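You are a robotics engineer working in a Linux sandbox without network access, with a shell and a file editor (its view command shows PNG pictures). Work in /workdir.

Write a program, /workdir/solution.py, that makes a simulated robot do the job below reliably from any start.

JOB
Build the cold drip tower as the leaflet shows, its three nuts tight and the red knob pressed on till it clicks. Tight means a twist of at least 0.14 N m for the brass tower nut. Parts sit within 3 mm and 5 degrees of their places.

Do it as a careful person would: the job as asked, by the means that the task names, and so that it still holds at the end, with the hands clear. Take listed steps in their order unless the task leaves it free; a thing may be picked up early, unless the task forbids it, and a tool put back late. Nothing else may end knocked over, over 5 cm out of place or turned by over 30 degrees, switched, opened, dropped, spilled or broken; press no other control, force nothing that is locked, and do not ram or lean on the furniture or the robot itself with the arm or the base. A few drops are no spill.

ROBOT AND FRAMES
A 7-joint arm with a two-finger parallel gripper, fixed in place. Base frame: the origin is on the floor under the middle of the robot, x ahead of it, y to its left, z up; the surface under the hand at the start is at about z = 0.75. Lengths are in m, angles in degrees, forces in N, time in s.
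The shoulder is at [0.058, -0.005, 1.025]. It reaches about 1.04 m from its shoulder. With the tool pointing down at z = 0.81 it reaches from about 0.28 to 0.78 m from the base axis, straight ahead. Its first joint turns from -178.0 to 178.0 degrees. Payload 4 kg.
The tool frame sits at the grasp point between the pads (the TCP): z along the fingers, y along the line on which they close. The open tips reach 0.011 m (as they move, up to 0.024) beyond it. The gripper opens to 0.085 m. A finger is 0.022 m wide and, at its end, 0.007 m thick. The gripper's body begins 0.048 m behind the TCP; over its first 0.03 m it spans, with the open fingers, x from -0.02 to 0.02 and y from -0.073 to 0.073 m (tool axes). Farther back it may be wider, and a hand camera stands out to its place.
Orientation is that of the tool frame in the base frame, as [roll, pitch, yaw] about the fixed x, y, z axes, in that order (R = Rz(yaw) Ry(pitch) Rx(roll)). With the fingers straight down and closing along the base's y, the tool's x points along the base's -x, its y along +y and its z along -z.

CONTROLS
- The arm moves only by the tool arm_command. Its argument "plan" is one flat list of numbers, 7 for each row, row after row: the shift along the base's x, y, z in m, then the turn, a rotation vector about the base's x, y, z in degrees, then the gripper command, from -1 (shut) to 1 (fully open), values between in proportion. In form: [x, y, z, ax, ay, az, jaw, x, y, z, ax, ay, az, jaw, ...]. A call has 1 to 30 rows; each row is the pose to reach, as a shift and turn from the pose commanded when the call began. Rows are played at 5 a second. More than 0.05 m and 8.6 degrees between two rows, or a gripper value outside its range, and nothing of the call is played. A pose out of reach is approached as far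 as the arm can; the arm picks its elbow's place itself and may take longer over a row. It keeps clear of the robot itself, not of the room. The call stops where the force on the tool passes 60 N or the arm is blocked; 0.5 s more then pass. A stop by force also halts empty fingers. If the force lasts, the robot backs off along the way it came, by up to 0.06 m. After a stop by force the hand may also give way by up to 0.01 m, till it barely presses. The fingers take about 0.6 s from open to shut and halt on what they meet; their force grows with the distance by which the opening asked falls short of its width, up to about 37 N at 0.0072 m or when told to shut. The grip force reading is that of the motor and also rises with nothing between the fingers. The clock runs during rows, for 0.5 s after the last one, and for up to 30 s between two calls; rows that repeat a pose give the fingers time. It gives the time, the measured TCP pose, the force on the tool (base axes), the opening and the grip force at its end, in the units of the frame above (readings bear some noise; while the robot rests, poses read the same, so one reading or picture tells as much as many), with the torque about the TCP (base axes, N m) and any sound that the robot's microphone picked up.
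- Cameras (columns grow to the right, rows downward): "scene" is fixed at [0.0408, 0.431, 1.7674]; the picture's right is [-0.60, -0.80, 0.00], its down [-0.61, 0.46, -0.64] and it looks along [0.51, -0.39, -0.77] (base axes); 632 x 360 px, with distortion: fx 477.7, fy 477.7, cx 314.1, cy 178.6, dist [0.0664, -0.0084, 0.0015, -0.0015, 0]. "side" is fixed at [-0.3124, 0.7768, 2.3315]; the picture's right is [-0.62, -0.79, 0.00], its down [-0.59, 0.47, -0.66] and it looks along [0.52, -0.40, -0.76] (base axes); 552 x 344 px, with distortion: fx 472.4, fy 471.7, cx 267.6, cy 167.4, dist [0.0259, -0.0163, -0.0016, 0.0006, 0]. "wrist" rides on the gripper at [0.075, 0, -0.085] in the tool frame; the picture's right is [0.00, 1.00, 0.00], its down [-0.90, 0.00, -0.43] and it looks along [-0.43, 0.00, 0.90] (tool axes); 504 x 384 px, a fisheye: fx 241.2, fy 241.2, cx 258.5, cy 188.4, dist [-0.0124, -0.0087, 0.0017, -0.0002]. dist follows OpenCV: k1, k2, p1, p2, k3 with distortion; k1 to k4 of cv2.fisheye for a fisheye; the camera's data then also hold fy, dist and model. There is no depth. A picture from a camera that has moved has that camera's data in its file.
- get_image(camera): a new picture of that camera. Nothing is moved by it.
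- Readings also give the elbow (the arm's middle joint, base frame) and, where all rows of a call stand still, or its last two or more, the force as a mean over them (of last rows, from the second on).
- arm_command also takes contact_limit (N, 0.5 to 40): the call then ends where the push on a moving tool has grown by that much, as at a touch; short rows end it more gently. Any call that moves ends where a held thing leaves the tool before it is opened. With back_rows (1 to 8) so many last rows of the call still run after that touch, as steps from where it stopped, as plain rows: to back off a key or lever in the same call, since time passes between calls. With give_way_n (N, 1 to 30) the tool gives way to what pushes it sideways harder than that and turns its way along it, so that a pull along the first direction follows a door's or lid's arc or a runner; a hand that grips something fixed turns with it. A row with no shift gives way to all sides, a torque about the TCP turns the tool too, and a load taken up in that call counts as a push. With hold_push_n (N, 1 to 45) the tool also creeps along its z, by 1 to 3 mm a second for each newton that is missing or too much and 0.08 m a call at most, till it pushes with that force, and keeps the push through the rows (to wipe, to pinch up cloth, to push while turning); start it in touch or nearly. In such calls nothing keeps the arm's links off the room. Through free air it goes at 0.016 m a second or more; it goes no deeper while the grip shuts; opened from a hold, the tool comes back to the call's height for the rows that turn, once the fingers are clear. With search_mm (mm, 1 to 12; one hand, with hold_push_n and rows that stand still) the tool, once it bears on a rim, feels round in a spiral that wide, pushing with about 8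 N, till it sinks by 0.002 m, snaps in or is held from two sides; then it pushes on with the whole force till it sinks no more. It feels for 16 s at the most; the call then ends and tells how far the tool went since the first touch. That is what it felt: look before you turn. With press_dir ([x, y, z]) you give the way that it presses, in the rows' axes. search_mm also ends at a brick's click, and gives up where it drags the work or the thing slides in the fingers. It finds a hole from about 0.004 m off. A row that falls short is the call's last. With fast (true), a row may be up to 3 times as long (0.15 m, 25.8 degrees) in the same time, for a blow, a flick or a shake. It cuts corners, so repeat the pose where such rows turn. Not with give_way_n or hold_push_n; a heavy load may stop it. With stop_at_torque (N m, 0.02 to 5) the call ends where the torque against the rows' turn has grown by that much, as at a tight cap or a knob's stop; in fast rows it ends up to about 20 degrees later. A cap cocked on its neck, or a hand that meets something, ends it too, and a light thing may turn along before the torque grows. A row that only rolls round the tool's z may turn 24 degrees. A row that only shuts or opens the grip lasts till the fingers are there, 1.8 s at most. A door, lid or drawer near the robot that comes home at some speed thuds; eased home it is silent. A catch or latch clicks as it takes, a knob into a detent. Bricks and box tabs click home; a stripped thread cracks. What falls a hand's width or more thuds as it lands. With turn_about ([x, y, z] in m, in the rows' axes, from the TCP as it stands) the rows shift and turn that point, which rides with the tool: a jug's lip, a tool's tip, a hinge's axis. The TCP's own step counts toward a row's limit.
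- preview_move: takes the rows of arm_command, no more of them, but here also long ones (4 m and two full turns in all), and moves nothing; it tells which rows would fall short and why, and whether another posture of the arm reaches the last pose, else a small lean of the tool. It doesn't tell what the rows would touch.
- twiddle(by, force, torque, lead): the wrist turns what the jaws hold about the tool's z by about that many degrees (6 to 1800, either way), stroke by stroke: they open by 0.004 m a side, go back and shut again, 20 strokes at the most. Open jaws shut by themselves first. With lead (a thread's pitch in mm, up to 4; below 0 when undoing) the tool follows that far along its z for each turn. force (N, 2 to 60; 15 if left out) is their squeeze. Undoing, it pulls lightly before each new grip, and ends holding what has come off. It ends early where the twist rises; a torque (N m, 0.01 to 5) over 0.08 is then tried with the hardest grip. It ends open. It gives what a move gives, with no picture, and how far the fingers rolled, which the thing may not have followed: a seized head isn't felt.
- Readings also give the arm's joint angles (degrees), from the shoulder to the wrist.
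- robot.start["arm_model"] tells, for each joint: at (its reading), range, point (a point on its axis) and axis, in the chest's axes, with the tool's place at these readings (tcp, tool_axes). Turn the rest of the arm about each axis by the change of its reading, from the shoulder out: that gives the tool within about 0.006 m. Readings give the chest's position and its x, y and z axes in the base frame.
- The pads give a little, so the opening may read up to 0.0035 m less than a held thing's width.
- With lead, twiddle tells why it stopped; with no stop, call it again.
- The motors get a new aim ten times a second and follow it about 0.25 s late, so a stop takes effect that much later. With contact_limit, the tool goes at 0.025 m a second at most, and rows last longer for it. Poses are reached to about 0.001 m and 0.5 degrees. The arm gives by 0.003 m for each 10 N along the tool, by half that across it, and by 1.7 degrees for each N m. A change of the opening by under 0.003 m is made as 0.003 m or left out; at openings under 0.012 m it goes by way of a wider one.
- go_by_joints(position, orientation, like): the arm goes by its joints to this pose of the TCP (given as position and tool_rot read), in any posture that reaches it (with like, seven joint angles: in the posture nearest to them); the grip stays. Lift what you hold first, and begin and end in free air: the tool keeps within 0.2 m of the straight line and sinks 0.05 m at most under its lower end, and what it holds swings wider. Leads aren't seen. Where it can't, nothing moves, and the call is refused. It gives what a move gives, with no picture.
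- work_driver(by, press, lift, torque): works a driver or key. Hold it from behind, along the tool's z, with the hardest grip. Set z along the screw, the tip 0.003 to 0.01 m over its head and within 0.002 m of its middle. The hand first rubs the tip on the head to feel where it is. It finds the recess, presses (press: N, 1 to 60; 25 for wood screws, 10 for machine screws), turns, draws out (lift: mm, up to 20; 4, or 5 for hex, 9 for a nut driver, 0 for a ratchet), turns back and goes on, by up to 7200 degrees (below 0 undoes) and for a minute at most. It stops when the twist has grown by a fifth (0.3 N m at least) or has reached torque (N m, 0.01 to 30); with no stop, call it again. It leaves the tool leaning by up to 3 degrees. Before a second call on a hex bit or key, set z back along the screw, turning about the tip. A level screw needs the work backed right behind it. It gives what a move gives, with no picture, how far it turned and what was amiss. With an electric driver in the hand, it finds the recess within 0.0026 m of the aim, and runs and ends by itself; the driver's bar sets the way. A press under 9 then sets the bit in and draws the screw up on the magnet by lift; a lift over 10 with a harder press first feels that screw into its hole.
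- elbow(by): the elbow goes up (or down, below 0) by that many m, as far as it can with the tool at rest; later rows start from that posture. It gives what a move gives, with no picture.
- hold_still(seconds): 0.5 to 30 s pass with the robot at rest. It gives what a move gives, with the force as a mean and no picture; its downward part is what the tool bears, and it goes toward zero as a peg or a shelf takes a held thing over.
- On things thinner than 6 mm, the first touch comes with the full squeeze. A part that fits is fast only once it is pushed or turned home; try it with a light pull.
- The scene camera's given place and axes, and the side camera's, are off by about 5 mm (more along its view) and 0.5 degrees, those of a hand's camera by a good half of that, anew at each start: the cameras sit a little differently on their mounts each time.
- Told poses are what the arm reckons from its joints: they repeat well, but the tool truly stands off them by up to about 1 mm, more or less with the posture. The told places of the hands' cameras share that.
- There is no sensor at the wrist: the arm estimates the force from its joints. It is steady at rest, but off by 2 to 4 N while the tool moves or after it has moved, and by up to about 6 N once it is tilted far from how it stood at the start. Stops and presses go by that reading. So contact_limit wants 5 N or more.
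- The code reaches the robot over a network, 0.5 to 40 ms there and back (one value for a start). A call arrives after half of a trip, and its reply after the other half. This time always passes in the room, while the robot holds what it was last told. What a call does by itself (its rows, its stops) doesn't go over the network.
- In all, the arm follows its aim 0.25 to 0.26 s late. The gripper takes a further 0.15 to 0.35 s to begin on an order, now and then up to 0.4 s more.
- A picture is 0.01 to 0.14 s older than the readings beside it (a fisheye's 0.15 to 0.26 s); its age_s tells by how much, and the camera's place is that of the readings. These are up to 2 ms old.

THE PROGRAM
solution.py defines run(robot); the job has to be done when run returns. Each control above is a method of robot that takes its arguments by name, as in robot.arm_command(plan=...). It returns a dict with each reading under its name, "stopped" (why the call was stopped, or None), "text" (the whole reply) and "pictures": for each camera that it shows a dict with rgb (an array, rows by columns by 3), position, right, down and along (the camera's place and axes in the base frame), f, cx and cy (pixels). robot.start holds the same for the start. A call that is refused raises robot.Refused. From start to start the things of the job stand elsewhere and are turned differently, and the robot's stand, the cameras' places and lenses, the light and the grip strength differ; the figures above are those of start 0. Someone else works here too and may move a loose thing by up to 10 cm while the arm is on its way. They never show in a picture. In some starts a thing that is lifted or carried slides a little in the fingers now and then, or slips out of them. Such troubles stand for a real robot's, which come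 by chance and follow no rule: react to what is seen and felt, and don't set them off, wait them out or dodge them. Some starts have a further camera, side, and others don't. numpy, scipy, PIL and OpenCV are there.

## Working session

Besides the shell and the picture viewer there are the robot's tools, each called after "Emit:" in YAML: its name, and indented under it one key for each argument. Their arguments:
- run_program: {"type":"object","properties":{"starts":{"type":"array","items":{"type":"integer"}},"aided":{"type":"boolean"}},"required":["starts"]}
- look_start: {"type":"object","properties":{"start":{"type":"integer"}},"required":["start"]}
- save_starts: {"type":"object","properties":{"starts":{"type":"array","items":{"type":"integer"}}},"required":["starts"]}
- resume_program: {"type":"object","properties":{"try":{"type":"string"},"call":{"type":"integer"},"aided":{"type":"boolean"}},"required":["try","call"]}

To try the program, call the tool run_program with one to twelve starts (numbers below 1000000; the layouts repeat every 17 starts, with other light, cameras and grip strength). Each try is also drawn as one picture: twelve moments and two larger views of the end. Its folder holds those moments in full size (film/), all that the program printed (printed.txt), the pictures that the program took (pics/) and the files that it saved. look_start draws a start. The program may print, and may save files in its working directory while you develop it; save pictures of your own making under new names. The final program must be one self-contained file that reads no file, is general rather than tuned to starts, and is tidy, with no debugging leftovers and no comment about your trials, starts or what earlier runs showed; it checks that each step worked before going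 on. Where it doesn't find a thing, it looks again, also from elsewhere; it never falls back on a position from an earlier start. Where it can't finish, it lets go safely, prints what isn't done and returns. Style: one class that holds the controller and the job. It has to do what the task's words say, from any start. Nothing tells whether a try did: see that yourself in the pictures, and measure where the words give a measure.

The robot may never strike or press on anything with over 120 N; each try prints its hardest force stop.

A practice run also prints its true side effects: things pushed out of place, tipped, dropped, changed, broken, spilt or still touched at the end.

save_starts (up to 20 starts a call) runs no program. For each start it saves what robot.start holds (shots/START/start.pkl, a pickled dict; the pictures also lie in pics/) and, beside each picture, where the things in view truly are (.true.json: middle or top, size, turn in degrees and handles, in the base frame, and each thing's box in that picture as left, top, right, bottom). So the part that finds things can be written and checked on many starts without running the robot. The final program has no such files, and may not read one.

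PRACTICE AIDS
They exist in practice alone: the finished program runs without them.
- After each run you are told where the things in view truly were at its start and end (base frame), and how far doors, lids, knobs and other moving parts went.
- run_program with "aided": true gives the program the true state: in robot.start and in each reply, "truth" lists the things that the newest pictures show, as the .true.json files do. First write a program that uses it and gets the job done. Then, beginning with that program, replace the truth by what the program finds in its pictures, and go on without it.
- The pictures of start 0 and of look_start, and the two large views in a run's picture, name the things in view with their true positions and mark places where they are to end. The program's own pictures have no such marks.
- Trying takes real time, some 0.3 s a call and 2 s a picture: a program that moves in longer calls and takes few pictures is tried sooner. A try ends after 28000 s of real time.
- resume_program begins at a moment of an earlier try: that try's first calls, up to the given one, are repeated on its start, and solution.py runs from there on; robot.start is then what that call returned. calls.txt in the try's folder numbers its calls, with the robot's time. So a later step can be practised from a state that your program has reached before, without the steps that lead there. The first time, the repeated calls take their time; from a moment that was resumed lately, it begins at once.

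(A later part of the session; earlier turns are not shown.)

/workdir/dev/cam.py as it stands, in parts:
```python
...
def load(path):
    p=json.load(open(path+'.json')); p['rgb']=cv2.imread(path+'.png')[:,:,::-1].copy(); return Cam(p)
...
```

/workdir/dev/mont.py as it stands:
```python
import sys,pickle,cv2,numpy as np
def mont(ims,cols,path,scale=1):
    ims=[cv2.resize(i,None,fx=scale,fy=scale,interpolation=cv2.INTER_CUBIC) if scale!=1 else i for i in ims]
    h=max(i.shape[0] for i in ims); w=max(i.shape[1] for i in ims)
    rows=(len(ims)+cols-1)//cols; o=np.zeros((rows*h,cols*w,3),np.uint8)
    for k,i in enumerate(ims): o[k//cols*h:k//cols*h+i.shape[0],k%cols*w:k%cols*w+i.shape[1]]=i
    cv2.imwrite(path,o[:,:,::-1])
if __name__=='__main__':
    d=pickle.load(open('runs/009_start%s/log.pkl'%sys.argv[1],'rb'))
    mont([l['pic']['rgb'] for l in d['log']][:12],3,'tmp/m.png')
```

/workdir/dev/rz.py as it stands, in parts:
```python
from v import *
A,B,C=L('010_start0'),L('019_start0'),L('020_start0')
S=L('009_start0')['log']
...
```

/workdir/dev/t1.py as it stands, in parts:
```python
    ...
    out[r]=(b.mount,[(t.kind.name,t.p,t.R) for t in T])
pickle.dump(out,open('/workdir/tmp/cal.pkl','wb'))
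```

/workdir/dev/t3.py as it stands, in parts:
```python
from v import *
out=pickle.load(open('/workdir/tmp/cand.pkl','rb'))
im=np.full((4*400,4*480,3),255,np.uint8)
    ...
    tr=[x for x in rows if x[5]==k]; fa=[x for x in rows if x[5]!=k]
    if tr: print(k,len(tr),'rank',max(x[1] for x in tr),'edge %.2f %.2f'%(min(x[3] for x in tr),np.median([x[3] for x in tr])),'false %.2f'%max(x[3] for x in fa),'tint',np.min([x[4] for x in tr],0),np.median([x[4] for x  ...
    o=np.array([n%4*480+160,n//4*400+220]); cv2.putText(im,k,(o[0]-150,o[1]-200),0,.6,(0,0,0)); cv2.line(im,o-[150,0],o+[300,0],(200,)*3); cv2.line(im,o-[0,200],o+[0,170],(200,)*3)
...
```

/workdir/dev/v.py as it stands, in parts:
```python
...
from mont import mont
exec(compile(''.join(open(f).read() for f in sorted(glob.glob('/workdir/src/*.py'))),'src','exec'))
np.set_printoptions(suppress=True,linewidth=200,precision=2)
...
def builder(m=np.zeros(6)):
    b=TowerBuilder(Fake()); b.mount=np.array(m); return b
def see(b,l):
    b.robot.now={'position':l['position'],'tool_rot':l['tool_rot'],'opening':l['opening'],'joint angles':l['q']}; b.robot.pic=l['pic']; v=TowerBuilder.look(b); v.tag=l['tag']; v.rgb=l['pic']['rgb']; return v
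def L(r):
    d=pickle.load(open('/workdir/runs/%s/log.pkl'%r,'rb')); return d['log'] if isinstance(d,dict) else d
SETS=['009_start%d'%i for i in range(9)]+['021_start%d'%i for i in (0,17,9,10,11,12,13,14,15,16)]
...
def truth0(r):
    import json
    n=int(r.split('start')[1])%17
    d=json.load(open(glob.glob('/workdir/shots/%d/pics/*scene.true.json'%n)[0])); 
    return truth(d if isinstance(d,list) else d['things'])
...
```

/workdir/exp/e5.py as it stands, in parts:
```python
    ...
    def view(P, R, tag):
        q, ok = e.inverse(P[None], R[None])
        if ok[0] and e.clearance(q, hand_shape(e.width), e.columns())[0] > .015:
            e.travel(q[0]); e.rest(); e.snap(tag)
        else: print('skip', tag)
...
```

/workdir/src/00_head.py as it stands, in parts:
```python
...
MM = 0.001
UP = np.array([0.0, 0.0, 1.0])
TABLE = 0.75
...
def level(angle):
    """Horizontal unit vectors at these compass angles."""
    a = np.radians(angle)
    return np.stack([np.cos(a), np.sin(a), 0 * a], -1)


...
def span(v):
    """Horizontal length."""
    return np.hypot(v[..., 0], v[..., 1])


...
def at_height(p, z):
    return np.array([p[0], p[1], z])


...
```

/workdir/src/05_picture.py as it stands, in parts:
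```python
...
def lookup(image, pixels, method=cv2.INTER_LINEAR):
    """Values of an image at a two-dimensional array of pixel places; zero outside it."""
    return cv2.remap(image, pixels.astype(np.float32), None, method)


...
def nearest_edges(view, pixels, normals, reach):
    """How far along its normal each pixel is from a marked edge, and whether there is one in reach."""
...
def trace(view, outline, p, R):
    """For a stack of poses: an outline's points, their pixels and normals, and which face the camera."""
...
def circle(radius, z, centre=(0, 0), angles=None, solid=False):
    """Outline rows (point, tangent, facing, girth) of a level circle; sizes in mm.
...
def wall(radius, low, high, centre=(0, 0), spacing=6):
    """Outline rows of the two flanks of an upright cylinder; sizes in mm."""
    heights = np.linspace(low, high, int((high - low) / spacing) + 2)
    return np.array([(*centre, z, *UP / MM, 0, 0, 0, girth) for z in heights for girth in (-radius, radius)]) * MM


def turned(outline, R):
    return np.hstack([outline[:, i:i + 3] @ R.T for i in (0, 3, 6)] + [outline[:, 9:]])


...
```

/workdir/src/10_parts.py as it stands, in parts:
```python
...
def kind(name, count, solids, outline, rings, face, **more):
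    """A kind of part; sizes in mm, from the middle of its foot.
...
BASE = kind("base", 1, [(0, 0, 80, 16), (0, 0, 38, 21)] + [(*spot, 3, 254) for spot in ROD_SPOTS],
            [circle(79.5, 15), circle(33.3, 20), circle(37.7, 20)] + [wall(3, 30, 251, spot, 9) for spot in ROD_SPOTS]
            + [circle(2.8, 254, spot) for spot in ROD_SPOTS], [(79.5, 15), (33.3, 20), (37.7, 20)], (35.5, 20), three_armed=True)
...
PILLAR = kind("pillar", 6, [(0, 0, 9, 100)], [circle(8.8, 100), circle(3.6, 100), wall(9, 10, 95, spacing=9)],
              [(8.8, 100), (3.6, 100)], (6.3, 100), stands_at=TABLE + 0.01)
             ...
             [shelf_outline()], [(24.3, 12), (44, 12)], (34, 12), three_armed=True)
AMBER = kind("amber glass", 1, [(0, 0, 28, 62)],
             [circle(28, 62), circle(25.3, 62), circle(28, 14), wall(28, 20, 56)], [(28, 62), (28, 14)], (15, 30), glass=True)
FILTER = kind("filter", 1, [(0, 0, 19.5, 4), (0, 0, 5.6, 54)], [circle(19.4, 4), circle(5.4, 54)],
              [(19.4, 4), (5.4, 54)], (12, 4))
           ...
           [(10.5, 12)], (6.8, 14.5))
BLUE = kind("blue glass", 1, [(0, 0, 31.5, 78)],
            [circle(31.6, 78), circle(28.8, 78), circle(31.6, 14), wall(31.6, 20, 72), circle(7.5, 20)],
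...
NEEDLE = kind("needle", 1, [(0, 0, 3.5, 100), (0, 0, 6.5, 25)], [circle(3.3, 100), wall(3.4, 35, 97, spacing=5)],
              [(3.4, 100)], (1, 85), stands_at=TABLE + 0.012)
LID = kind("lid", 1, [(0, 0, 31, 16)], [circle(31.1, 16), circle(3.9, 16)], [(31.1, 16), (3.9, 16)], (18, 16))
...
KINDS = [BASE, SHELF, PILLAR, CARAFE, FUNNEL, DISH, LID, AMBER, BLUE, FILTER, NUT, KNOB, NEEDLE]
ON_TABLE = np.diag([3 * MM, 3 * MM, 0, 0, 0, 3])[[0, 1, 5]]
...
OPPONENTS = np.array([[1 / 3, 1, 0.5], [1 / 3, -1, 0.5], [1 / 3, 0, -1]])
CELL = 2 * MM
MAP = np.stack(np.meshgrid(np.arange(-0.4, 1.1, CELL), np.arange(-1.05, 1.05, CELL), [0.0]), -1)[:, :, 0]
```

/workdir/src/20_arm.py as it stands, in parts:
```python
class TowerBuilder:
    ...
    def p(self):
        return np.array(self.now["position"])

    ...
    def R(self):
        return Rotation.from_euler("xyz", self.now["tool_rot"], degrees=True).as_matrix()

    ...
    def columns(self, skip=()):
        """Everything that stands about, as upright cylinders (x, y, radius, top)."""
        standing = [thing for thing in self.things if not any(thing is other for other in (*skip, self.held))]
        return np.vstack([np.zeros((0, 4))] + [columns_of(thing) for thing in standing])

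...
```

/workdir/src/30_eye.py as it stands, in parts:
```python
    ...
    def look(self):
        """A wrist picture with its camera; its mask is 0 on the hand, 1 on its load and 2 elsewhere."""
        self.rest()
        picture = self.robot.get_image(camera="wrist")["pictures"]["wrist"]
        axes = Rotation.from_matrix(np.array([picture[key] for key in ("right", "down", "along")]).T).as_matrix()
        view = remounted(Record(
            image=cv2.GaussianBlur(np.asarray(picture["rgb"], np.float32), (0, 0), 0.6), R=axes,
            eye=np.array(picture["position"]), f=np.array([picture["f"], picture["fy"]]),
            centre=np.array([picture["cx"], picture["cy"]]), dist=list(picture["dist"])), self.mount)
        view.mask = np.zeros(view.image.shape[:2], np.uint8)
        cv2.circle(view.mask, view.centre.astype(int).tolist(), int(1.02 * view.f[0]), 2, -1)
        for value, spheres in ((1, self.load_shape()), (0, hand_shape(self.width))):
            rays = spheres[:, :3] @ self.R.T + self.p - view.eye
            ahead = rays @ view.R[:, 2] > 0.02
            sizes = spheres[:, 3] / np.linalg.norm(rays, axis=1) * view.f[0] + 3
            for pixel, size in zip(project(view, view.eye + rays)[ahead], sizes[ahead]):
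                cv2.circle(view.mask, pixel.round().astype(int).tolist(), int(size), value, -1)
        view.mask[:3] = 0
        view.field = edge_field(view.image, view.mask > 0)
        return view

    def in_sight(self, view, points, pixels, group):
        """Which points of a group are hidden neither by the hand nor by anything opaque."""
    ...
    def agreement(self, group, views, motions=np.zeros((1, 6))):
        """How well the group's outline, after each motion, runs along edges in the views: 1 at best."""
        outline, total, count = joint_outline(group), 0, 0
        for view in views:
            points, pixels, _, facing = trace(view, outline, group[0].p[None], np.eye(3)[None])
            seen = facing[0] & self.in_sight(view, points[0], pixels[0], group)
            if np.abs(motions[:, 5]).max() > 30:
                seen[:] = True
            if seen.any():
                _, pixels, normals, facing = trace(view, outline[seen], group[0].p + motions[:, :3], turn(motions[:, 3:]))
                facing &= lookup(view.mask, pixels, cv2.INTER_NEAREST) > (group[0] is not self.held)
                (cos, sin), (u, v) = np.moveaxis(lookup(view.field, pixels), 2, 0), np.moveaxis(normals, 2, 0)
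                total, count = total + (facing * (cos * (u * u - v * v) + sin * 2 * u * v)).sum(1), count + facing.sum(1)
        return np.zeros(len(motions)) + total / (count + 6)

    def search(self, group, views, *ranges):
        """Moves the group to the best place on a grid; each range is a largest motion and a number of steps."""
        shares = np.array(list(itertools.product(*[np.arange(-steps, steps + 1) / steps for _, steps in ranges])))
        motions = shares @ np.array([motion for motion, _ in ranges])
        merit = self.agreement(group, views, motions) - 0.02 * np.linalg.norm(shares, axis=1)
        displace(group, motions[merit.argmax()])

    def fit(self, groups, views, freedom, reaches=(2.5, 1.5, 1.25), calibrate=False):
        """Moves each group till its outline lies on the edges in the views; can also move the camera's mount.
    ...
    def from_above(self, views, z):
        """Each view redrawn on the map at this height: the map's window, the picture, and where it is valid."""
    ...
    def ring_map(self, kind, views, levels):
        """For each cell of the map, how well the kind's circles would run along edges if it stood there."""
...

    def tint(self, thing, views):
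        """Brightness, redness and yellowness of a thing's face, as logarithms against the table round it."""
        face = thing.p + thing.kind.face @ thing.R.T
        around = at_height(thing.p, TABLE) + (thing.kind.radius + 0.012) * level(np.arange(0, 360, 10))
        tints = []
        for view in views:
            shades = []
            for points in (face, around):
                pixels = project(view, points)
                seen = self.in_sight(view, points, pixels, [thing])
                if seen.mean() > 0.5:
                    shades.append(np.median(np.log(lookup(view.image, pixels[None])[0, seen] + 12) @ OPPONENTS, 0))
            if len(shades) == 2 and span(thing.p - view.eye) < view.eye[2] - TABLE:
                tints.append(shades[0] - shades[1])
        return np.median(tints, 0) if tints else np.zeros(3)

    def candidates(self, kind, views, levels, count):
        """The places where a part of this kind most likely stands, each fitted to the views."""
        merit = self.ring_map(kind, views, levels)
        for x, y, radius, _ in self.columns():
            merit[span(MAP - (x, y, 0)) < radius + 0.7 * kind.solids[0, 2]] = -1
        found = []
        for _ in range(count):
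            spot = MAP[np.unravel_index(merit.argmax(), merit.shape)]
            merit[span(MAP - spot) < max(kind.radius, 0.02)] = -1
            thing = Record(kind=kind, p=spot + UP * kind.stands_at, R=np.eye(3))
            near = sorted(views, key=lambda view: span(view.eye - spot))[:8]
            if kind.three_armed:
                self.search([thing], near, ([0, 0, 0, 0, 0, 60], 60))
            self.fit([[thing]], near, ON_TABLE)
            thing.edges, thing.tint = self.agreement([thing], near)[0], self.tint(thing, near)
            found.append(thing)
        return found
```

View /workdir/tmp/m.png

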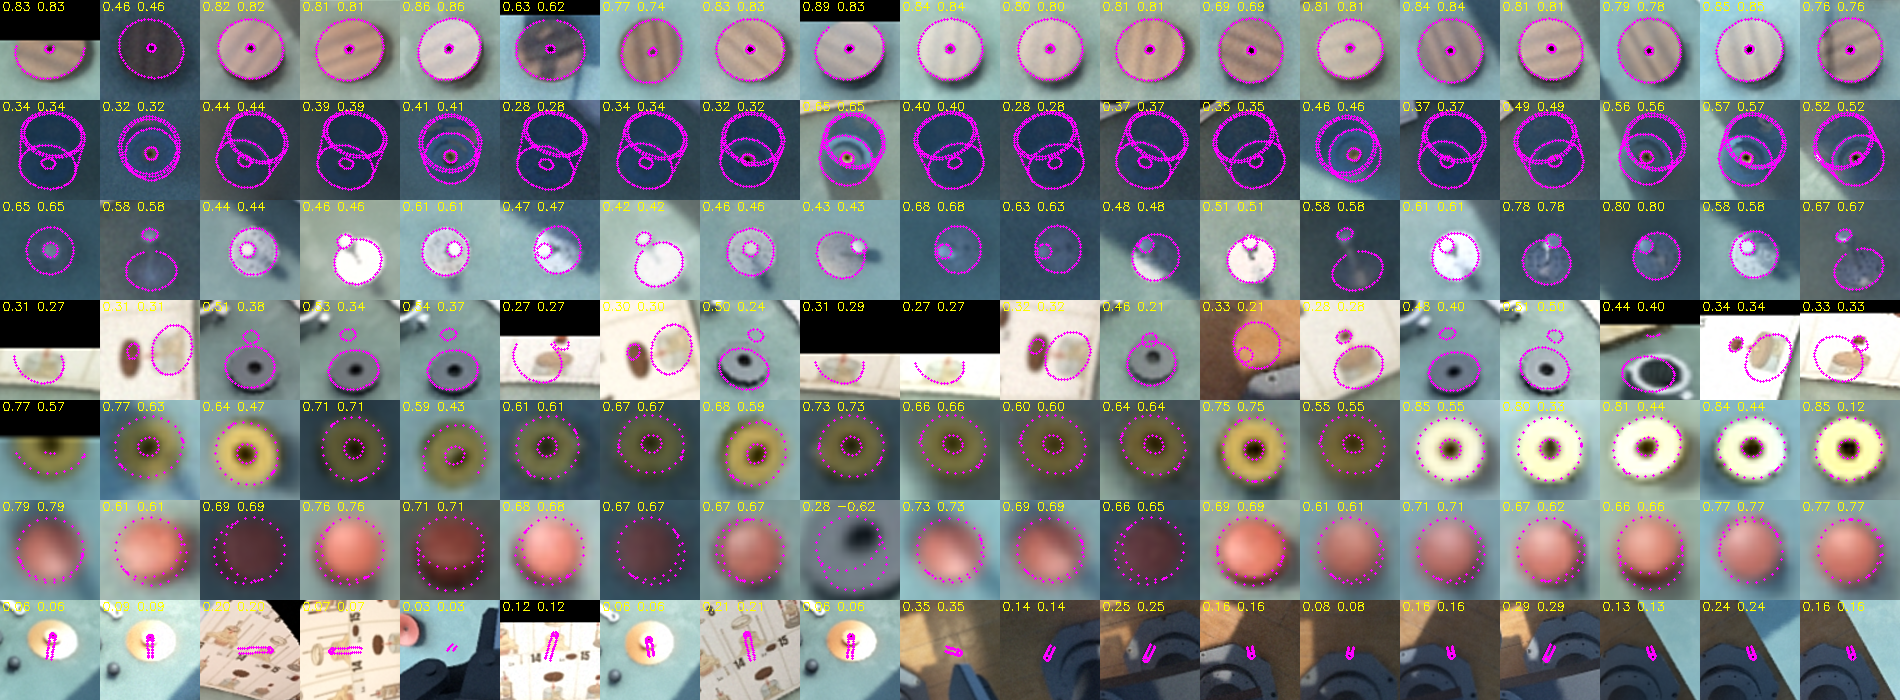

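```bash
cd /workdir; python3 - <<'E'
s=open('/workdir/src/30_eye.py').read()
s=s.replace("        return np.median(tints, 0) if tints else np.zeros(3)\n","        without_glare = sorted(tints, key=lambda tint: tint[0])[:len(tints) // 2 + 1]\n        return np.median(without_glare, 0) if tints else np.zeros(3)\n")
s=s.replace("""    def candidates(self""","""    def bare_table(self, views):
        \"\"\"The cells of the map where most views show the table's own hue, in sun or shade.\"\"\"
        layers = [(window, np.log(cv2.blur(image, (3, 3)) + 12) @ np.float32([-1, 2, -1]), weight)
                  for window, image, weight in self.from_above(views, TABLE)]
        near_base = span(MAP - self.base.p) < 0.25
        hue = np.median(np.hstack([hues[near_base[window] & (weight > 0.3)] for window, hues, weight in layers]))
        votes = np.zeros(MAP.shape[:2])
        for window, hues, weight in layers:
            votes[window] += weight * np.where(np.abs(hues - hue) < 0.5 * abs(hue), 1, -0.6)
        return votes > 0

    def candidates(self""")
open('/workdir/src/30_eye.py','w').write(s)
s=open('/workdir/src/10_parts.py').read()
s=s.replace("[(3.4, 100)], (1, 85)","[(3.4, z) for z in (38, 52, 66, 98)], (1, 85)")
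s=s.replace("[circle(19.4, 4), circle(5.4, 54)]","[circle(19.4, 4), circle(5.4, 54, angles=np.arange(0, 360, 12)), wall(1.8, 14, 42, spacing=4)]")
open('/workdir/src/10_parts.py','w').write(s)
E
cat > dev/t2.py <<'E'
from v import *
cal=pickle.load(open('/workdir/tmp/cal.pkl','rb')); out={}; ims=[]
PRO={'carafe':(-.28,.1,.03),'funnel':(-.18,.7,.48),'dish':(.5,.14,.04),'lid':(-.15,.33,.26),'amber glass':(-.25,.3,.4),'blue glass':(-.13,-.15,-.28),'filter':(.1,.09,-.05),'nut':(-.1,.28,.62),'knob':(-.15,.63,.4),'needle':(-.1,.2,.5)}
for r in SETS:
    b=builder(cal[r][0]); V=[see(b,l) for l in L(r) if l['tag'] in('inner','outer','tower','survey')]; T=truth0(r); t0=time.time(); lv={}
    for k in KINDS:
        C=b.candidates(k,V,lv,k.count+4)
        for c in C: c.m=c.edges-(np.maximum(np.abs(c.tint-PRO[k.name])-[.2,.12,.14],0).sum()*1.5 if k.name in PRO else 0)
        C.sort(key=lambda c:-c.m); b.things+=C[:k.count]
        for i,c in enumerate(C):
            d=[(span(t.p-c.p),t.kind.name) for t in T]; d=min(d)
            out.setdefault(k.name,[]).append((r,i,c.p,c.edges,c.tint,d[1] if d[0]<.006 else '-',c.m))
    b.base=b.things[0]
    if r[:3]=='021':
        im=np.repeat(b.bare_table(V)[...,None],3,2).astype(np.uint8)*200
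        for x,y,rad,_ in b.columns(): cv2.circle(im,(((x,y)-MAP[0,0,:2])/CELL).astype(int).tolist(),int(rad/CELL),(255,0,0),2)
        for rad in (.01,.45): cv2.circle(im,((b.shoulder-MAP[0,0])[:2]/CELL).astype(int).tolist(),int(rad/CELL),(0,200,0),2)
        ims.append(im[::-1])
    out.setdefault('all',{})[r]=[(t.kind.name,t.p,t.R) for t in b.things]
pickle.dump(out,open('/workdir/tmp/cand.pkl','wb'))
mont(ims,5,'/workdir/tmp/m.png',.5)
for k in KINDS:
    rows=out[k.name]; tr=[x for x in rows if x[1]<k.count]; fa=[x for x in rows if x[1]>=k.count]
    print(k.name,sum(x[5]==k.name for x in tr),len(tr),'merit %.2f %.2f'%(min(x[6] for x in tr),np.median([x[6] for x in tr])),'false %.2f'%max(x[6] for x in fa),'tint',np.min([x[4] for x in tr],0),np.median([x[4] for x in tr],0),np.max([x[4] for x in tr],0))
E
cd dev; python3 t2.py
```

```text
base 19 19 merit 0.68 0.75 false 0.26 tint [-0.15  0.17  0.22] [0.13 0.22 0.4 ] [0.22 0.29 0.49]
shelf 38 38 merit 0.81 0.90 false 0.33 tint [-0.16  0.15  0.13] [0.26 0.25 0.26] [0.39 0.34 0.38]
pillar 114 114 merit 0.52 0.69 false 0.33 tint [-0.39 -0.05 -0.16] [-0.17  0.03 -0.07] [0.1  0.09 0.01]
carafe 19 19 merit 0.53 0.58 false 0.46 tint [-0.52  0.07 -0.03] [-0.31  0.11  0.03] [-0.18  0.23  0.12]
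funnel 19 19 merit 0.71 0.87 false 0.28 tint [-0.24  0.6   0.38] [-0.16  0.72  0.48] [-0.08  0.77  0.52]
dish 19 19 merit 0.88 0.93 false 0.69 tint [ 0.3   0.03 -0.03] [0.43 0.12 0.02] [0.68 0.26 0.15]
lid 0 19 merit 0.46 0.81 false 0.43 tint [-0.29  0.21  0.13] [-0.14  0.33  0.26] [0.17 0.39 0.33]
amber glass 19 19 merit 0.48 0.68 false 0.29 tint [-0.41  0.24  0.33] [-0.28  0.29  0.4 ] [-0.2   0.34  0.48]
blue glass 19 19 merit 0.28 0.39 false 0.00 tint [-0.26 -0.23 -0.38] [-0.12 -0.17 -0.3 ] [-0.05 -0.11 -0.24]
filter 19 19 merit 0.41 0.50 false 0.31 tint [-0.07  0.03 -0.11] [ 0.04  0.08 -0.05] [ 0.23  0.12 -0.01]
nut 0 57 merit -0.07 0.73 false 0.13 tint [-0.4   0.14  0.09] [-0.13  0.26  0.6 ] [0.28 0.6  0.82]
knob 0 19 merit -0.14 0.68 false -0.19 tint [-0.2   0.16  0.3 ] [-0.09  0.61  0.39] [0.3  0.71 0.47]
needle 0 19 merit -0.70 -0.51 false -0.42 tint [-0.35 -0.04 -0.05] [-0.05  0.03  0.02] [0.19 0.16 0.22]
```

View /workdir/tmp/m.png

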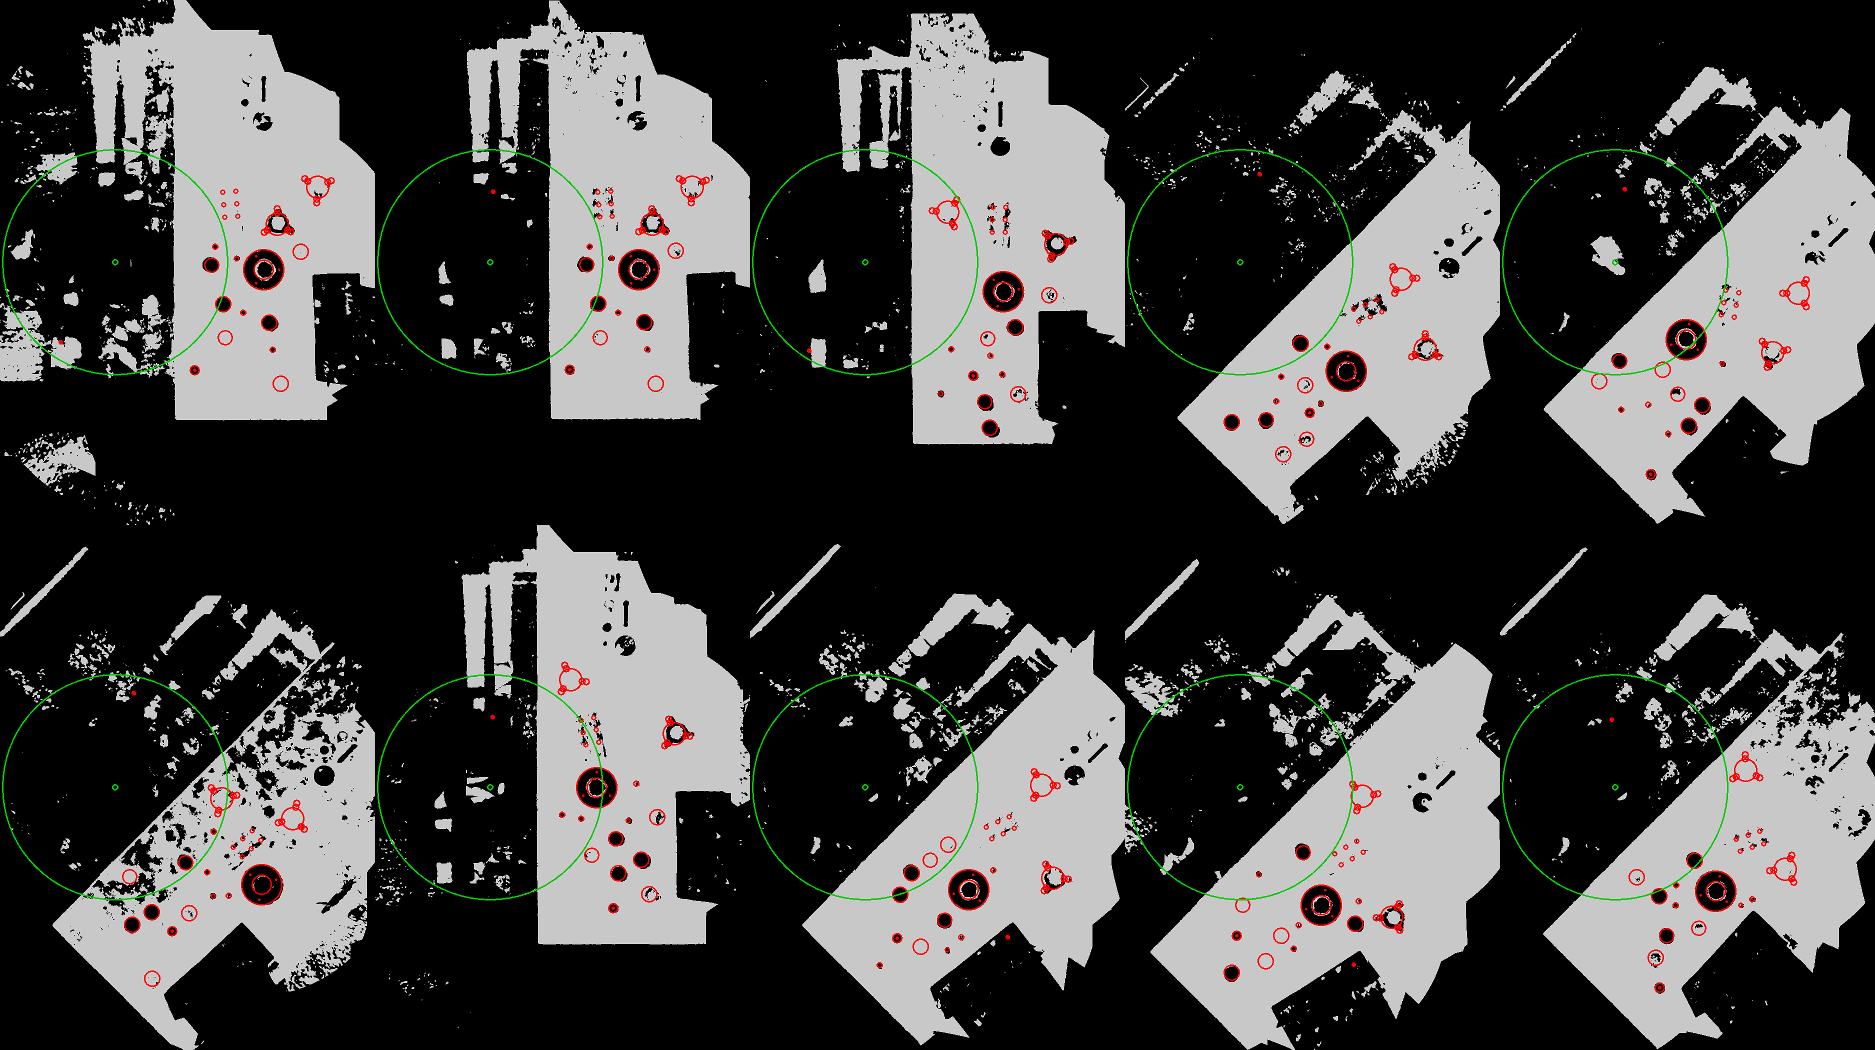

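```bash
cd /workdir; python3 - <<'E'
s=open('/workdir/src/30_eye.py').read()
a=s.index("    def bare_table"); b=s.index("    def candidates")
s=s[:a]+'''    def map_table(self, views):
        """Finds the bare table by its colour, and from it the top's extent and the room that the arm has."""
        layers = [(window, np.log(cv2.blur(image, (3, 3)) + 12) @ np.float32([[-1, 1], [2, -1], [-1, 0]]), weight)
                  for window, image, weight in self.from_above(views, TABLE)]
        near_base = span(MAP - self.base.p) < 0.25
        usual = np.median(np.vstack([hues[near_base[window] & (weight > 0.3)] for window, hues, weight in layers]), 0)
        votes = np.zeros(MAP.shape[:2])
        for window, hues, weight in layers:
            green, red = np.moveaxis(hues - usual, 2, 0)
            votes[window] += weight * np.where((green > -0.1) & (red < 0.22), 1, -0.6)
        self.bare = cv2.medianBlur(np.uint8(votes > 0), 5)
        self.paint(self.bare, self.columns(), 0.012)
        outlines, _ = cv2.findContours(cv2.morphologyEx(self.bare, cv2.MORPH_OPEN, np.ones((7, 7))), cv2.RETR_EXTERNAL,
                                       cv2.CHAIN_APPROX_SIMPLE)
        top = cv2.drawContours(0 * self.bare, [max(outlines, key=cv2.contourArea)], 0, 1, -1)
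        self.top = cv2.morphologyEx(top, cv2.MORPH_CLOSE, cv2.getStructuringElement(cv2.MORPH_ELLIPSE, (61, 61)))
        ways, distances = level(np.arange(0, 360, 0.25)), np.arange(0.2, 1.3, CELL)
        on_top = lookup(self.top, cell_of(self.shoulder + ways[:, None] * distances[:, None]), cv2.INTER_NEAREST) > 0
        beyond = np.maximum.accumulate(on_top, 1) & ~on_top & (distances > ARM_ROOM)
        ends = np.where(beyond.any(1), distances[beyond.argmax(1)], ARM_ROOM)
        room = cv2.fillPoly(0 * top, [cell_of(self.shoulder + ways * ends[:, None]).round().astype(np.int32)], 1)
        self.room = cv2.distanceTransform(room, cv2.DIST_L2, 5) * CELL

    @staticmethod
    def paint(cells, columns, margin, value=1):
        for x, y, radius, _ in columns:
            cv2.circle(cells, cell_of(np.array([x, y])).round().astype(int).tolist(), int((radius + margin) / CELL), value, -1)

'''+s[b:]
s=s.replace("""        merit = self.ring_map(kind, views, levels)
        for x, y, radius, _ in self.columns():
            merit[span(MAP - (x, y, 0)) < radius + 0.7 * kind.solids[0, 2]] = -1
""","""        merit = self.ring_map(kind, views, levels) * (1 if kind is BASE else self.top)
        self.paint(merit, self.columns(), 0.7 * kind.solids[0, 2], -1)
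""").replace("merit[span(MAP - spot) < max(kind.radius, 0.02)] = -1","self.paint(merit, [(*spot[:2], 0, 0)], max(kind.radius, 0.02), -1)")
open('/workdir/src/30_eye.py','w').write(s)
s=open('/workdir/src/10_parts.py').read()
s=s.replace("CELL = 2 * MM","ARM_ROOM = 0.56\nCELL = 2 * MM")+"""def cell_of(points):
    return (points[..., :2] - MAP[0, 0, :2]) / CELL


"""
open('/workdir/src/10_parts.py','w').write(s)
s=open('/workdir/dev/t2.py').read()
s=s.replace("b.things+=C[:k.count]","b.things+=C[:k.count]\n        if k is BASE: b.base=b.things[0]; b.map_table(V)")
s=s.replace("im=np.repeat(b.bare_table(V)[...,None],3,2).astype(np.uint8)*200","im=np.dstack([b.bare*120+b.top*100,b.bare*120+b.top*100,(b.room>0)*np.uint8(220)])")
open('/workdir/dev/t2.py','w').write(s)
E
cd dev; python3 t2.py | tail -5
```

```text
blue glass 19 19 merit 0.28 0.39 false 0.16 tint [-0.26 -0.23 -0.38] [-0.12 -0.17 -0.3 ] [-0.05 -0.11 -0.24]
filter 19 19 merit 0.41 0.50 false 0.31 tint [-0.07  0.03 -0.11] [ 0.04  0.08 -0.05] [ 0.23  0.12 -0.01]
nut 0 57 merit -0.07 0.73 false 0.13 tint [-0.4   0.14  0.09] [-0.13  0.26  0.6 ] [0.28 0.6  0.82]
knob 0 19 merit -0.14 0.68 false -0.19 tint [-0.2   0.16  0.3 ] [-0.09  0.61  0.39] [0.3  0.71 0.47]
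needle 1 19 merit -0.61 -0.39 false -0.06 tint [-0.43 -0.02 -0.01] [-0.04  0.1   0.12] [0.26 0.45 0.5 ]
```

View /workdir/tmp/m.png

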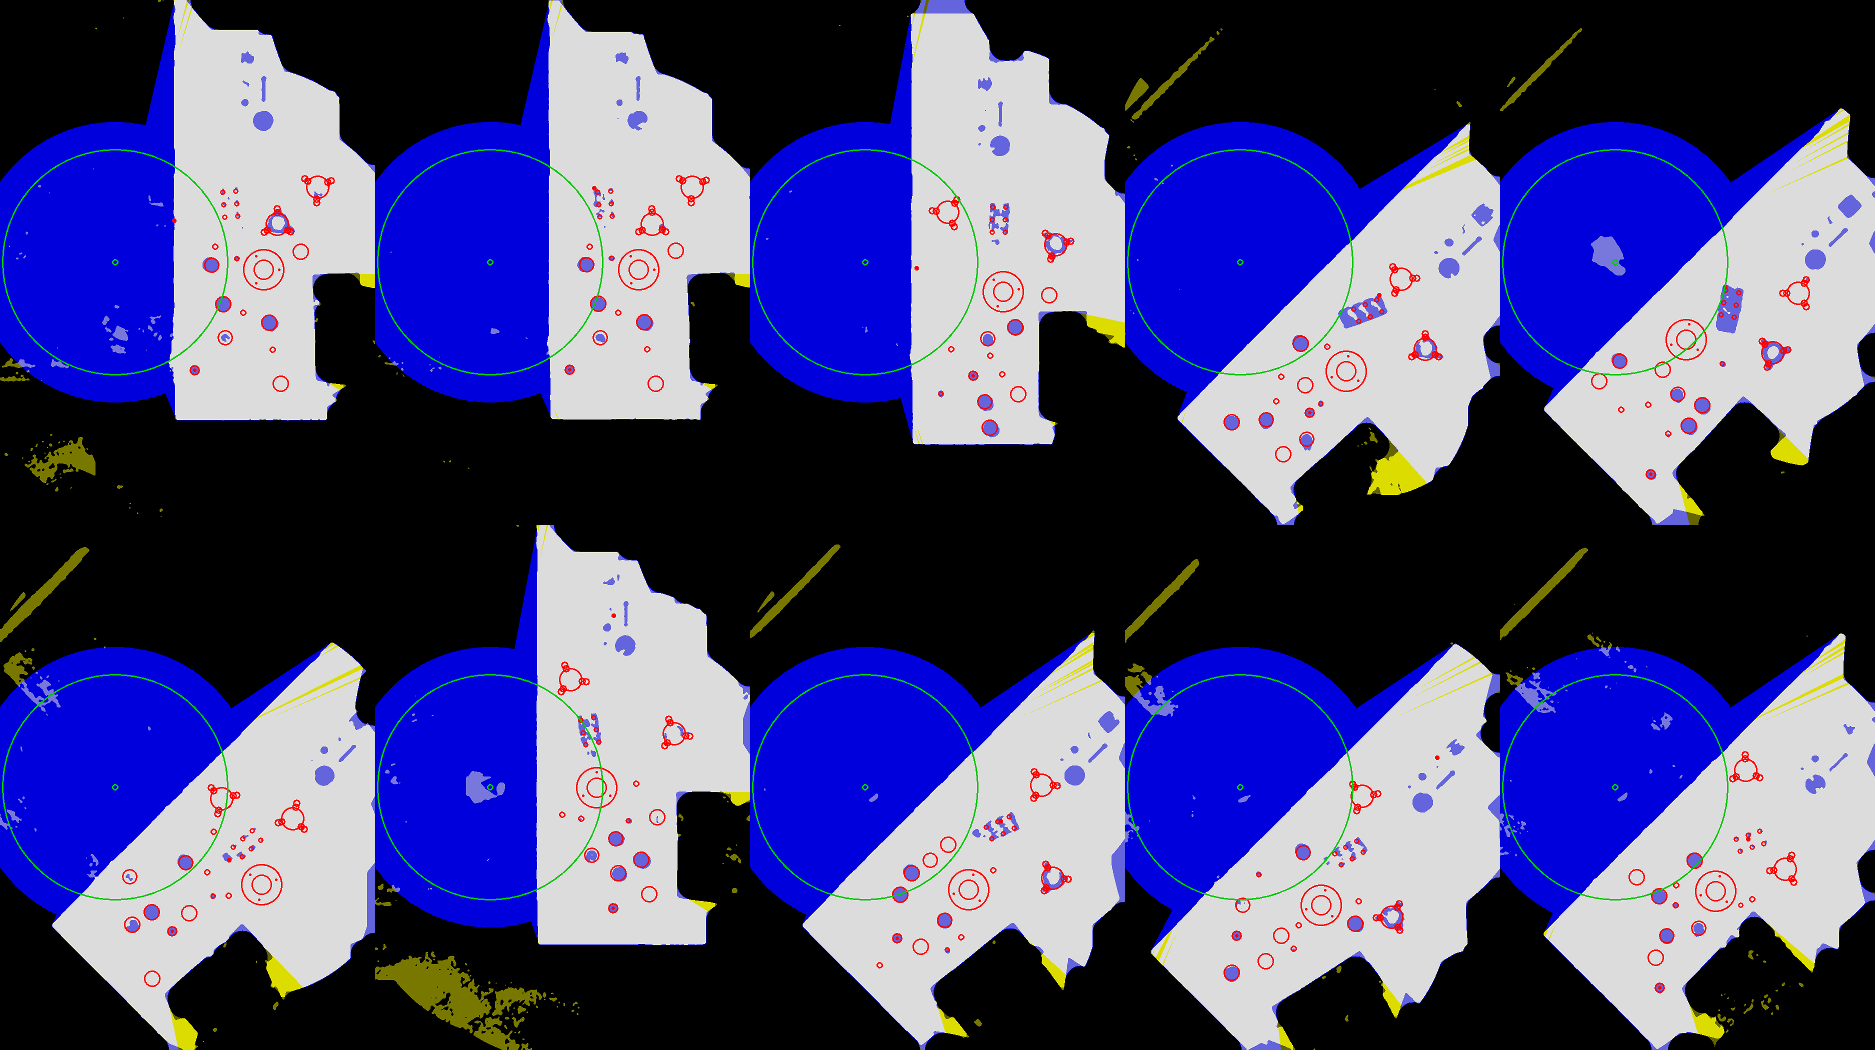

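```bash
cd /workdir; python3 - <<'E'
s=open('/workdir/src/30_eye.py').read()
s=s.replace("""        merit = self.ring_map(kind, views, levels) * (1 if kind is BASE else self.top)
""","""        merit = self.rack_map(kind, views) if kind is NEEDLE else self.ring_map(kind, views, levels)
        merit *= 1 if kind is BASE else self.top
""")
s=s.replace("""    def tint(self""",'''    def rack_map(self, kind, views):
        """Like ring_map, by the whole outline and only round the rack, for a part too thin to show a ring."""
        merit, marks = np.zeros(MAP.shape[:2], np.float32), [self.rack] if self.rack else self.loose(PILLAR)
        if marks:
            middle = at_height(np.mean([thing.p for thing in marks], 0), 0)
            cells, near = span(MAP - middle) < 0.17, sorted(views, key=lambda view: span(view.eye - middle))[:8]
            thing = Record(kind=kind, p=middle + UP * kind.stands_at, R=np.eye(3))
            merit[cells] = self.agreement([thing], near, np.hstack([MAP[cells] - middle, 0 * MAP[cells]]))
        return merit

    def tint(self''')
s=s.replace("if np.abs(motions[:, 5]).max() > 30:","if np.any(np.abs(motions).max(0) > [0.02, 0.02, 0.02, 30, 30, 30]):")
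open('/workdir/src/30_eye.py','w').write(s)
s=open('/workdir/src/10_parts.py').read()
s=s.replace("[(3.4, z) for z in (38, 52, 66, 98)], (1, 85)","[], (1, 85)")
open('/workdir/src/10_parts.py','w').write(s)
s=open('/workdir/dev/v.py').read()
s=s.replace("b.mount=np.array(m); return b","b.mount=np.array(m); b.rack=None; b.loose=lambda k:[t for t in b.things if t.kind is k]; return b")
s=s.replace("*.py'))),'src'","*.py'))).replace('\"name\": name,','\"name\": name, \"pieces\": outline,'),'src'")
open('/workdir/dev/v.py','w').write(s)
E
cd dev; python3 t2.py | tail -1
cat > t4.py <<'E'
from v import *
cal=pickle.load(open('/workdir/tmp/cal.pkl','rb')); al=pickle.load(open('/workdir/tmp/cand.pkl','rb'))['all']; K={k.name:k for k in KINDS}
def things(r): return [Record(kind=K[n],p=p.copy(),R=R.copy()) for n,p,R in al[r]]
jobs=[]
for r in SETS:
    b=builder(cal[r][0]); b.things=things(r); V=[see(b,l) for l in L(r)]
    for t in b.things:
        near=[v for v in V if np.linalg.norm(v.eye-t.p-UP*t.kind.height)<.26]; far=[v for v in V if .26<np.linalg.norm(v.eye-t.p-UP*t.kind.height)<.55]
        if len(near)>2: jobs.append((b,t,near,'near'))
        if len(far)>2: jobs.append((b,t,far,'far'))
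A,B,C=L('010_start0'),L('019_start0'),L('020_start0')
for n,ls in [('carafe',A[0:2]),('funnel',A[6:8]),('pillar',B[0:2]),('pillar',B[6:8]),('pillar',B[42:44]),('pillar',B[55:57]),('amber glass',B[24:26]),('filter',B[30:32]),('dish',B[36:38]),('nut',B[68:70]),('nut',B[75:77]),('nut',B[82:84]),('blue glass',C[0:2]),('lid',C[18:20]),('knob',C[27:29]),('needle',C[9:11])]:
    b=builder(cal['021_start0'][0]); V=[see(b,l) for l in ls]; T=[t for t in things('021_start0') if t.kind.name==n]; t=min(T,key=lambda t:span(t.p-ls[1]['position'])); b.things=[t]; p0=t.p.copy()
    b.search([t],V,([.004,0,0,0,0,0],8),([0,.004,0,0,0,0],8)); b.fit([[t]],V,ON_TABLE); print(n,(t.p-p0)[:2]*1e3,b.agreement([t],V),end=' | '); jobs.append((b,t,V,'near'))
print()
res={}
for b,t,V,tag in jobs:
    b.fit([[t]],V,ON_TABLE,(1.5,1.25))
    for i,o in enumerate(t.kind.pieces):
        o=turned(o,t.R); dr=o.copy(); dz=o.copy(); dz[:,2]+=1e-4
        if o[0,9]: dr[:,9]+=1e-4*np.sign(o[:,9])
        else: dr[:,:3]+=1e-4*np.cross(o[:,3:6],UP)
        for v in V:
            P,uv,n,f=trace(v,o,t.p[None],np.eye(3)[None]); ok=f[0]&b.in_sight(v,P[0],uv[0],[t])
            if not ok.any(): continue
            J=np.array([((trace(v,x,t.p[None],np.eye(3)[None])[1]-uv)*n).sum(2)[0,ok]*10 for x in (dr,dz)]).T; g,w=nearest_edges(v,uv[0,ok],n[0,ok],1.75)
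            res.setdefault((t.kind.name,i),{}).setdefault(tag,[]).append(np.c_[J,g,w])
for (n,i),d in res.items():
    s='%s %d z%.1f'%(n,i,K[n].pieces[i][0,2]*1e3)
    for tag in ('near','far'):
        if tag not in d: continue
        a=np.vstack(d[tag]); x=np.zeros(2)
        for _ in range(10):
            W=a[:,:2].T*a[:,3]/(1+((a[:,2]-a[:,:2]@x)/.5)**2); x=np.linalg.solve(W@a[:,:2]+np.eye(2),W@a[:,2])
        s+='   %s dr %.2f dz %.2f w %.2f mad %.2f'%(tag,*x,a[:,3].mean(),np.median(np.abs(a[:,2]-a[:,:2]@x)[a[:,3]>0]))
    print(s)
E
python3 t4.py
```

```text
needle 13 19 merit -0.36 0.04 false 0.02 tint [-0.67 -0.02  0.  ] [-0.55  0.07  0.34] [0.18 0.26 0.48]
carafe [1.09 0.3 ] [0.65] | funnel [-0.69 -0.73] [0.83] | pillar [-0.74 -0.93] [0.82] | pillar [0.33 0.09] [0.72] | pillar [-0.62  1.18] [0.77] | pillar [-1.18  0.42] [0.83] | amber glass [-0.93 -0.31] [0.7] | filter [-0.44 -0.78] [0.83] | dish [-1.87 -0.99] [0.83] | nut [-0.59 -1.12] [0.71] | nut [-1.02 -0.37] [0.74] | nut [-1.46 -0.16] [0.77] | blue glass [-0.41  0.08] [0.51] | lid [-0.78 -0.33] [0.8] | knob [-0.85 -0.42] [0.81] | needle [3.79 0.46] [0.38] | 
base 0 z15.0   near dr 0.38 dz -0.41 w 0.99 mad 0.34   far dr -0.44 dz 0.29 w 0.99 mad 0.25
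base 1 z20.0   near dr 0.05 dz -0.05 w 1.00 mad 0.17   far dr -0.37 dz 0.64 w 1.00 mad 0.19
base 2 z20.0   near dr 0.26 dz 0.47 w 1.00 mad 0.18   far dr 0.48 dz 1.18 w 1.00 mad 0.17
base 3 z30.0   near dr -0.32 dz -0.00 w 0.97 mad 0.27   far dr -0.31 dz -0.00 w 0.99 mad 0.28
base 4 z30.0   near dr -0.23 dz 0.00 w 0.93 mad 0.39   far dr -0.22 dz 0.00 w 0.96 mad 0.30
base 5 z30.0   near dr -0.27 dz -0.00 w 0.94 mad 0.38   far dr -0.21 dz -0.00 w 0.94 mad 0.30
base 6 z254.0   near dr -0.54 dz 0.35 w 0.96 mad 0.43   far dr -0.44 dz -0.07 w 0.96 mad 0.42
base 7 z254.0   near dr -0.43 dz 0.08 w 0.94 mad 0.55   far dr -0.44 dz 0.13 w 0.95 mad 0.42
base 8 z254.0   near dr -0.46 dz 0.25 w 0.94 mad 0.51   far dr -0.52 dz 0.10 w 0.94 mad 0.34
shelf 0 z12.0   near dr -0.00 dz 0.26 w 0.96 mad 0.51   far dr -0.16 dz -0.08 w 1.00 mad 0.18
pillar 0 z100.0   near dr -0.03 dz 0.11 w 0.95 mad 0.47   far dr -0.03 dz -0.21 w 0.96 mad 0.31
pillar 1 z100.0   near dr -0.13 dz 0.24 w 0.99 mad 0.43   far dr -0.37 dz 0.08 w 1.00 mad 0.16
pillar 2 z10.0   near dr -0.24 dz -0.00 w 0.96 mad 0.43   far dr -0.57 dz 0.00 w 0.98 mad 0.25
carafe 0 z70.0   near dr -0.20 dz 0.20 w 0.56 mad 0.68   far dr -0.66 dz 1.68 w 0.85 mad 0.55
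carafe 1 z70.0   near dr -0.05 dz 0.01 w 0.82 mad 0.73   far dr -0.15 dz -1.60 w 0.97 mad 0.55
carafe 2 z51.0   near dr 0.26 dz 0.13 w 0.95 mad 0.55   far dr 0.21 dz 0.14 w 0.98 mad 0.44
carafe 3 z38.0   near dr 0.18 dz -0.25 w 0.90 mad 0.53   far dr 0.34 dz -0.14 w 0.97 mad 0.38
funnel 0 z17.0   near dr 0.03 dz 0.16 w 0.93 mad 0.22   far dr -0.04 dz -0.08 w 0.99 mad 0.20
dish 0 z14.5   near dr 0.07 dz 0.02 w 0.86 mad 0.30   far dr 0.34 dz -0.16 w 0.99 mad 0.17
lid 0 z16.0   near dr 0.04 dz -0.05 w 0.91 mad 0.37   far dr -0.08 dz 0.03 w 0.99 mad 0.23
lid 1 z16.0   near dr 0.10 dz 0.00 w 1.00 mad 0.12   far dr -0.46 dz 0.17 w 1.00 mad 0.15
amber glass 0 z62.0   near dr 0.06 dz 0.03 w 0.95 mad 0.22   far dr -0.18 dz -0.78 w 0.97 mad 0.39
amber glass 1 z62.0   near dr -0.23 dz 0.32 w 0.66 mad 0.31   far dr 0.06 dz 0.45 w 0.94 mad 0.59
amber glass 2 z14.0   near dr -0.00 dz -0.29 w 0.80 mad 0.41   far dr -0.15 dz 0.24 w 0.90 mad 0.41
amber glass 3 z20.0   near dr 0.19 dz -0.00 w 0.98 mad 0.37   far dr -0.31 dz 0.00 w 0.97 mad 0.29
blue glass 0 z78.0   near dr 0.39 dz -0.40 w 0.59 mad 0.42   far dr 0.07 dz -1.09 w 0.75 mad 0.51
blue glass 1 z78.0   near dr 0.22 dz -0.52 w 0.38 mad 0.55   far dr -0.02 dz 0.85 w 0.76 mad 0.34
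blue glass 2 z14.0   near dr -0.14 dz 0.18 w 0.34 mad 0.63   far dr -0.18 dz 1.51 w 0.69 mad 0.65
blue glass 3 z20.0   far dr -0.31 dz 0.00 w 0.74 mad 0.33
blue glass 4 z20.0   near dr 0.47 dz -0.40 w 1.00 mad 0.32   far dr 0.19 dz -0.44 w 0.62 mad 0.41
filter 0 z4.0   near dr 0.01 dz -0.00 w 0.94 mad 0.20   far dr 0.11 dz -0.47 w 0.86 mad 0.35
filter 1 z54.0   near dr 0.02 dz 0.06 w 1.00 mad 0.33   far dr -0.23 dz -0.61 w 0.99 mad 0.26
nut 0 z14.5   near dr 0.02 dz 0.23 w 0.98 mad 0.38   far dr -0.16 dz 0.14 w 0.99 mad 0.22
nut 1 z14.5   near dr 0.04 dz 0.38 w 1.00 mad 0.40   far dr -0.12 dz 0.63 w 0.99 mad 0.16
nut 2 z6.0   near dr 0.03 dz 0.00 w 0.97 mad 0.51   far dr -0.28 dz -0.00 w 1.00 mad 0.30
knob 0 z13.0   near dr -0.07 dz 0.84 w 0.97 mad 0.41   far dr -0.19 dz 0.91 w 0.99 mad 0.25
knob 1 z0.0   near dr 0.11 dz 0.49 w 0.96 mad 0.40   far dr 0.45 dz 1.00 w 0.99 mad 0.25
knob 2 z3.0   near dr 0.24 dz 0.00 w 1.00 mad 0.46   far dr 0.37 dz 0.00 w 0.99 mad 0.33
needle 0 z100.0   near dr -0.12 dz 0.29 w 0.46 mad 0.66   far dr -0.06 dz -0.36 w 0.90 mad 0.43
needle 1 z35.0   near dr 0.05 dz 0.00 w 0.71 mad 0.70   far dr -0.14 dz 0.00 w 0.97 mad 0.33
```

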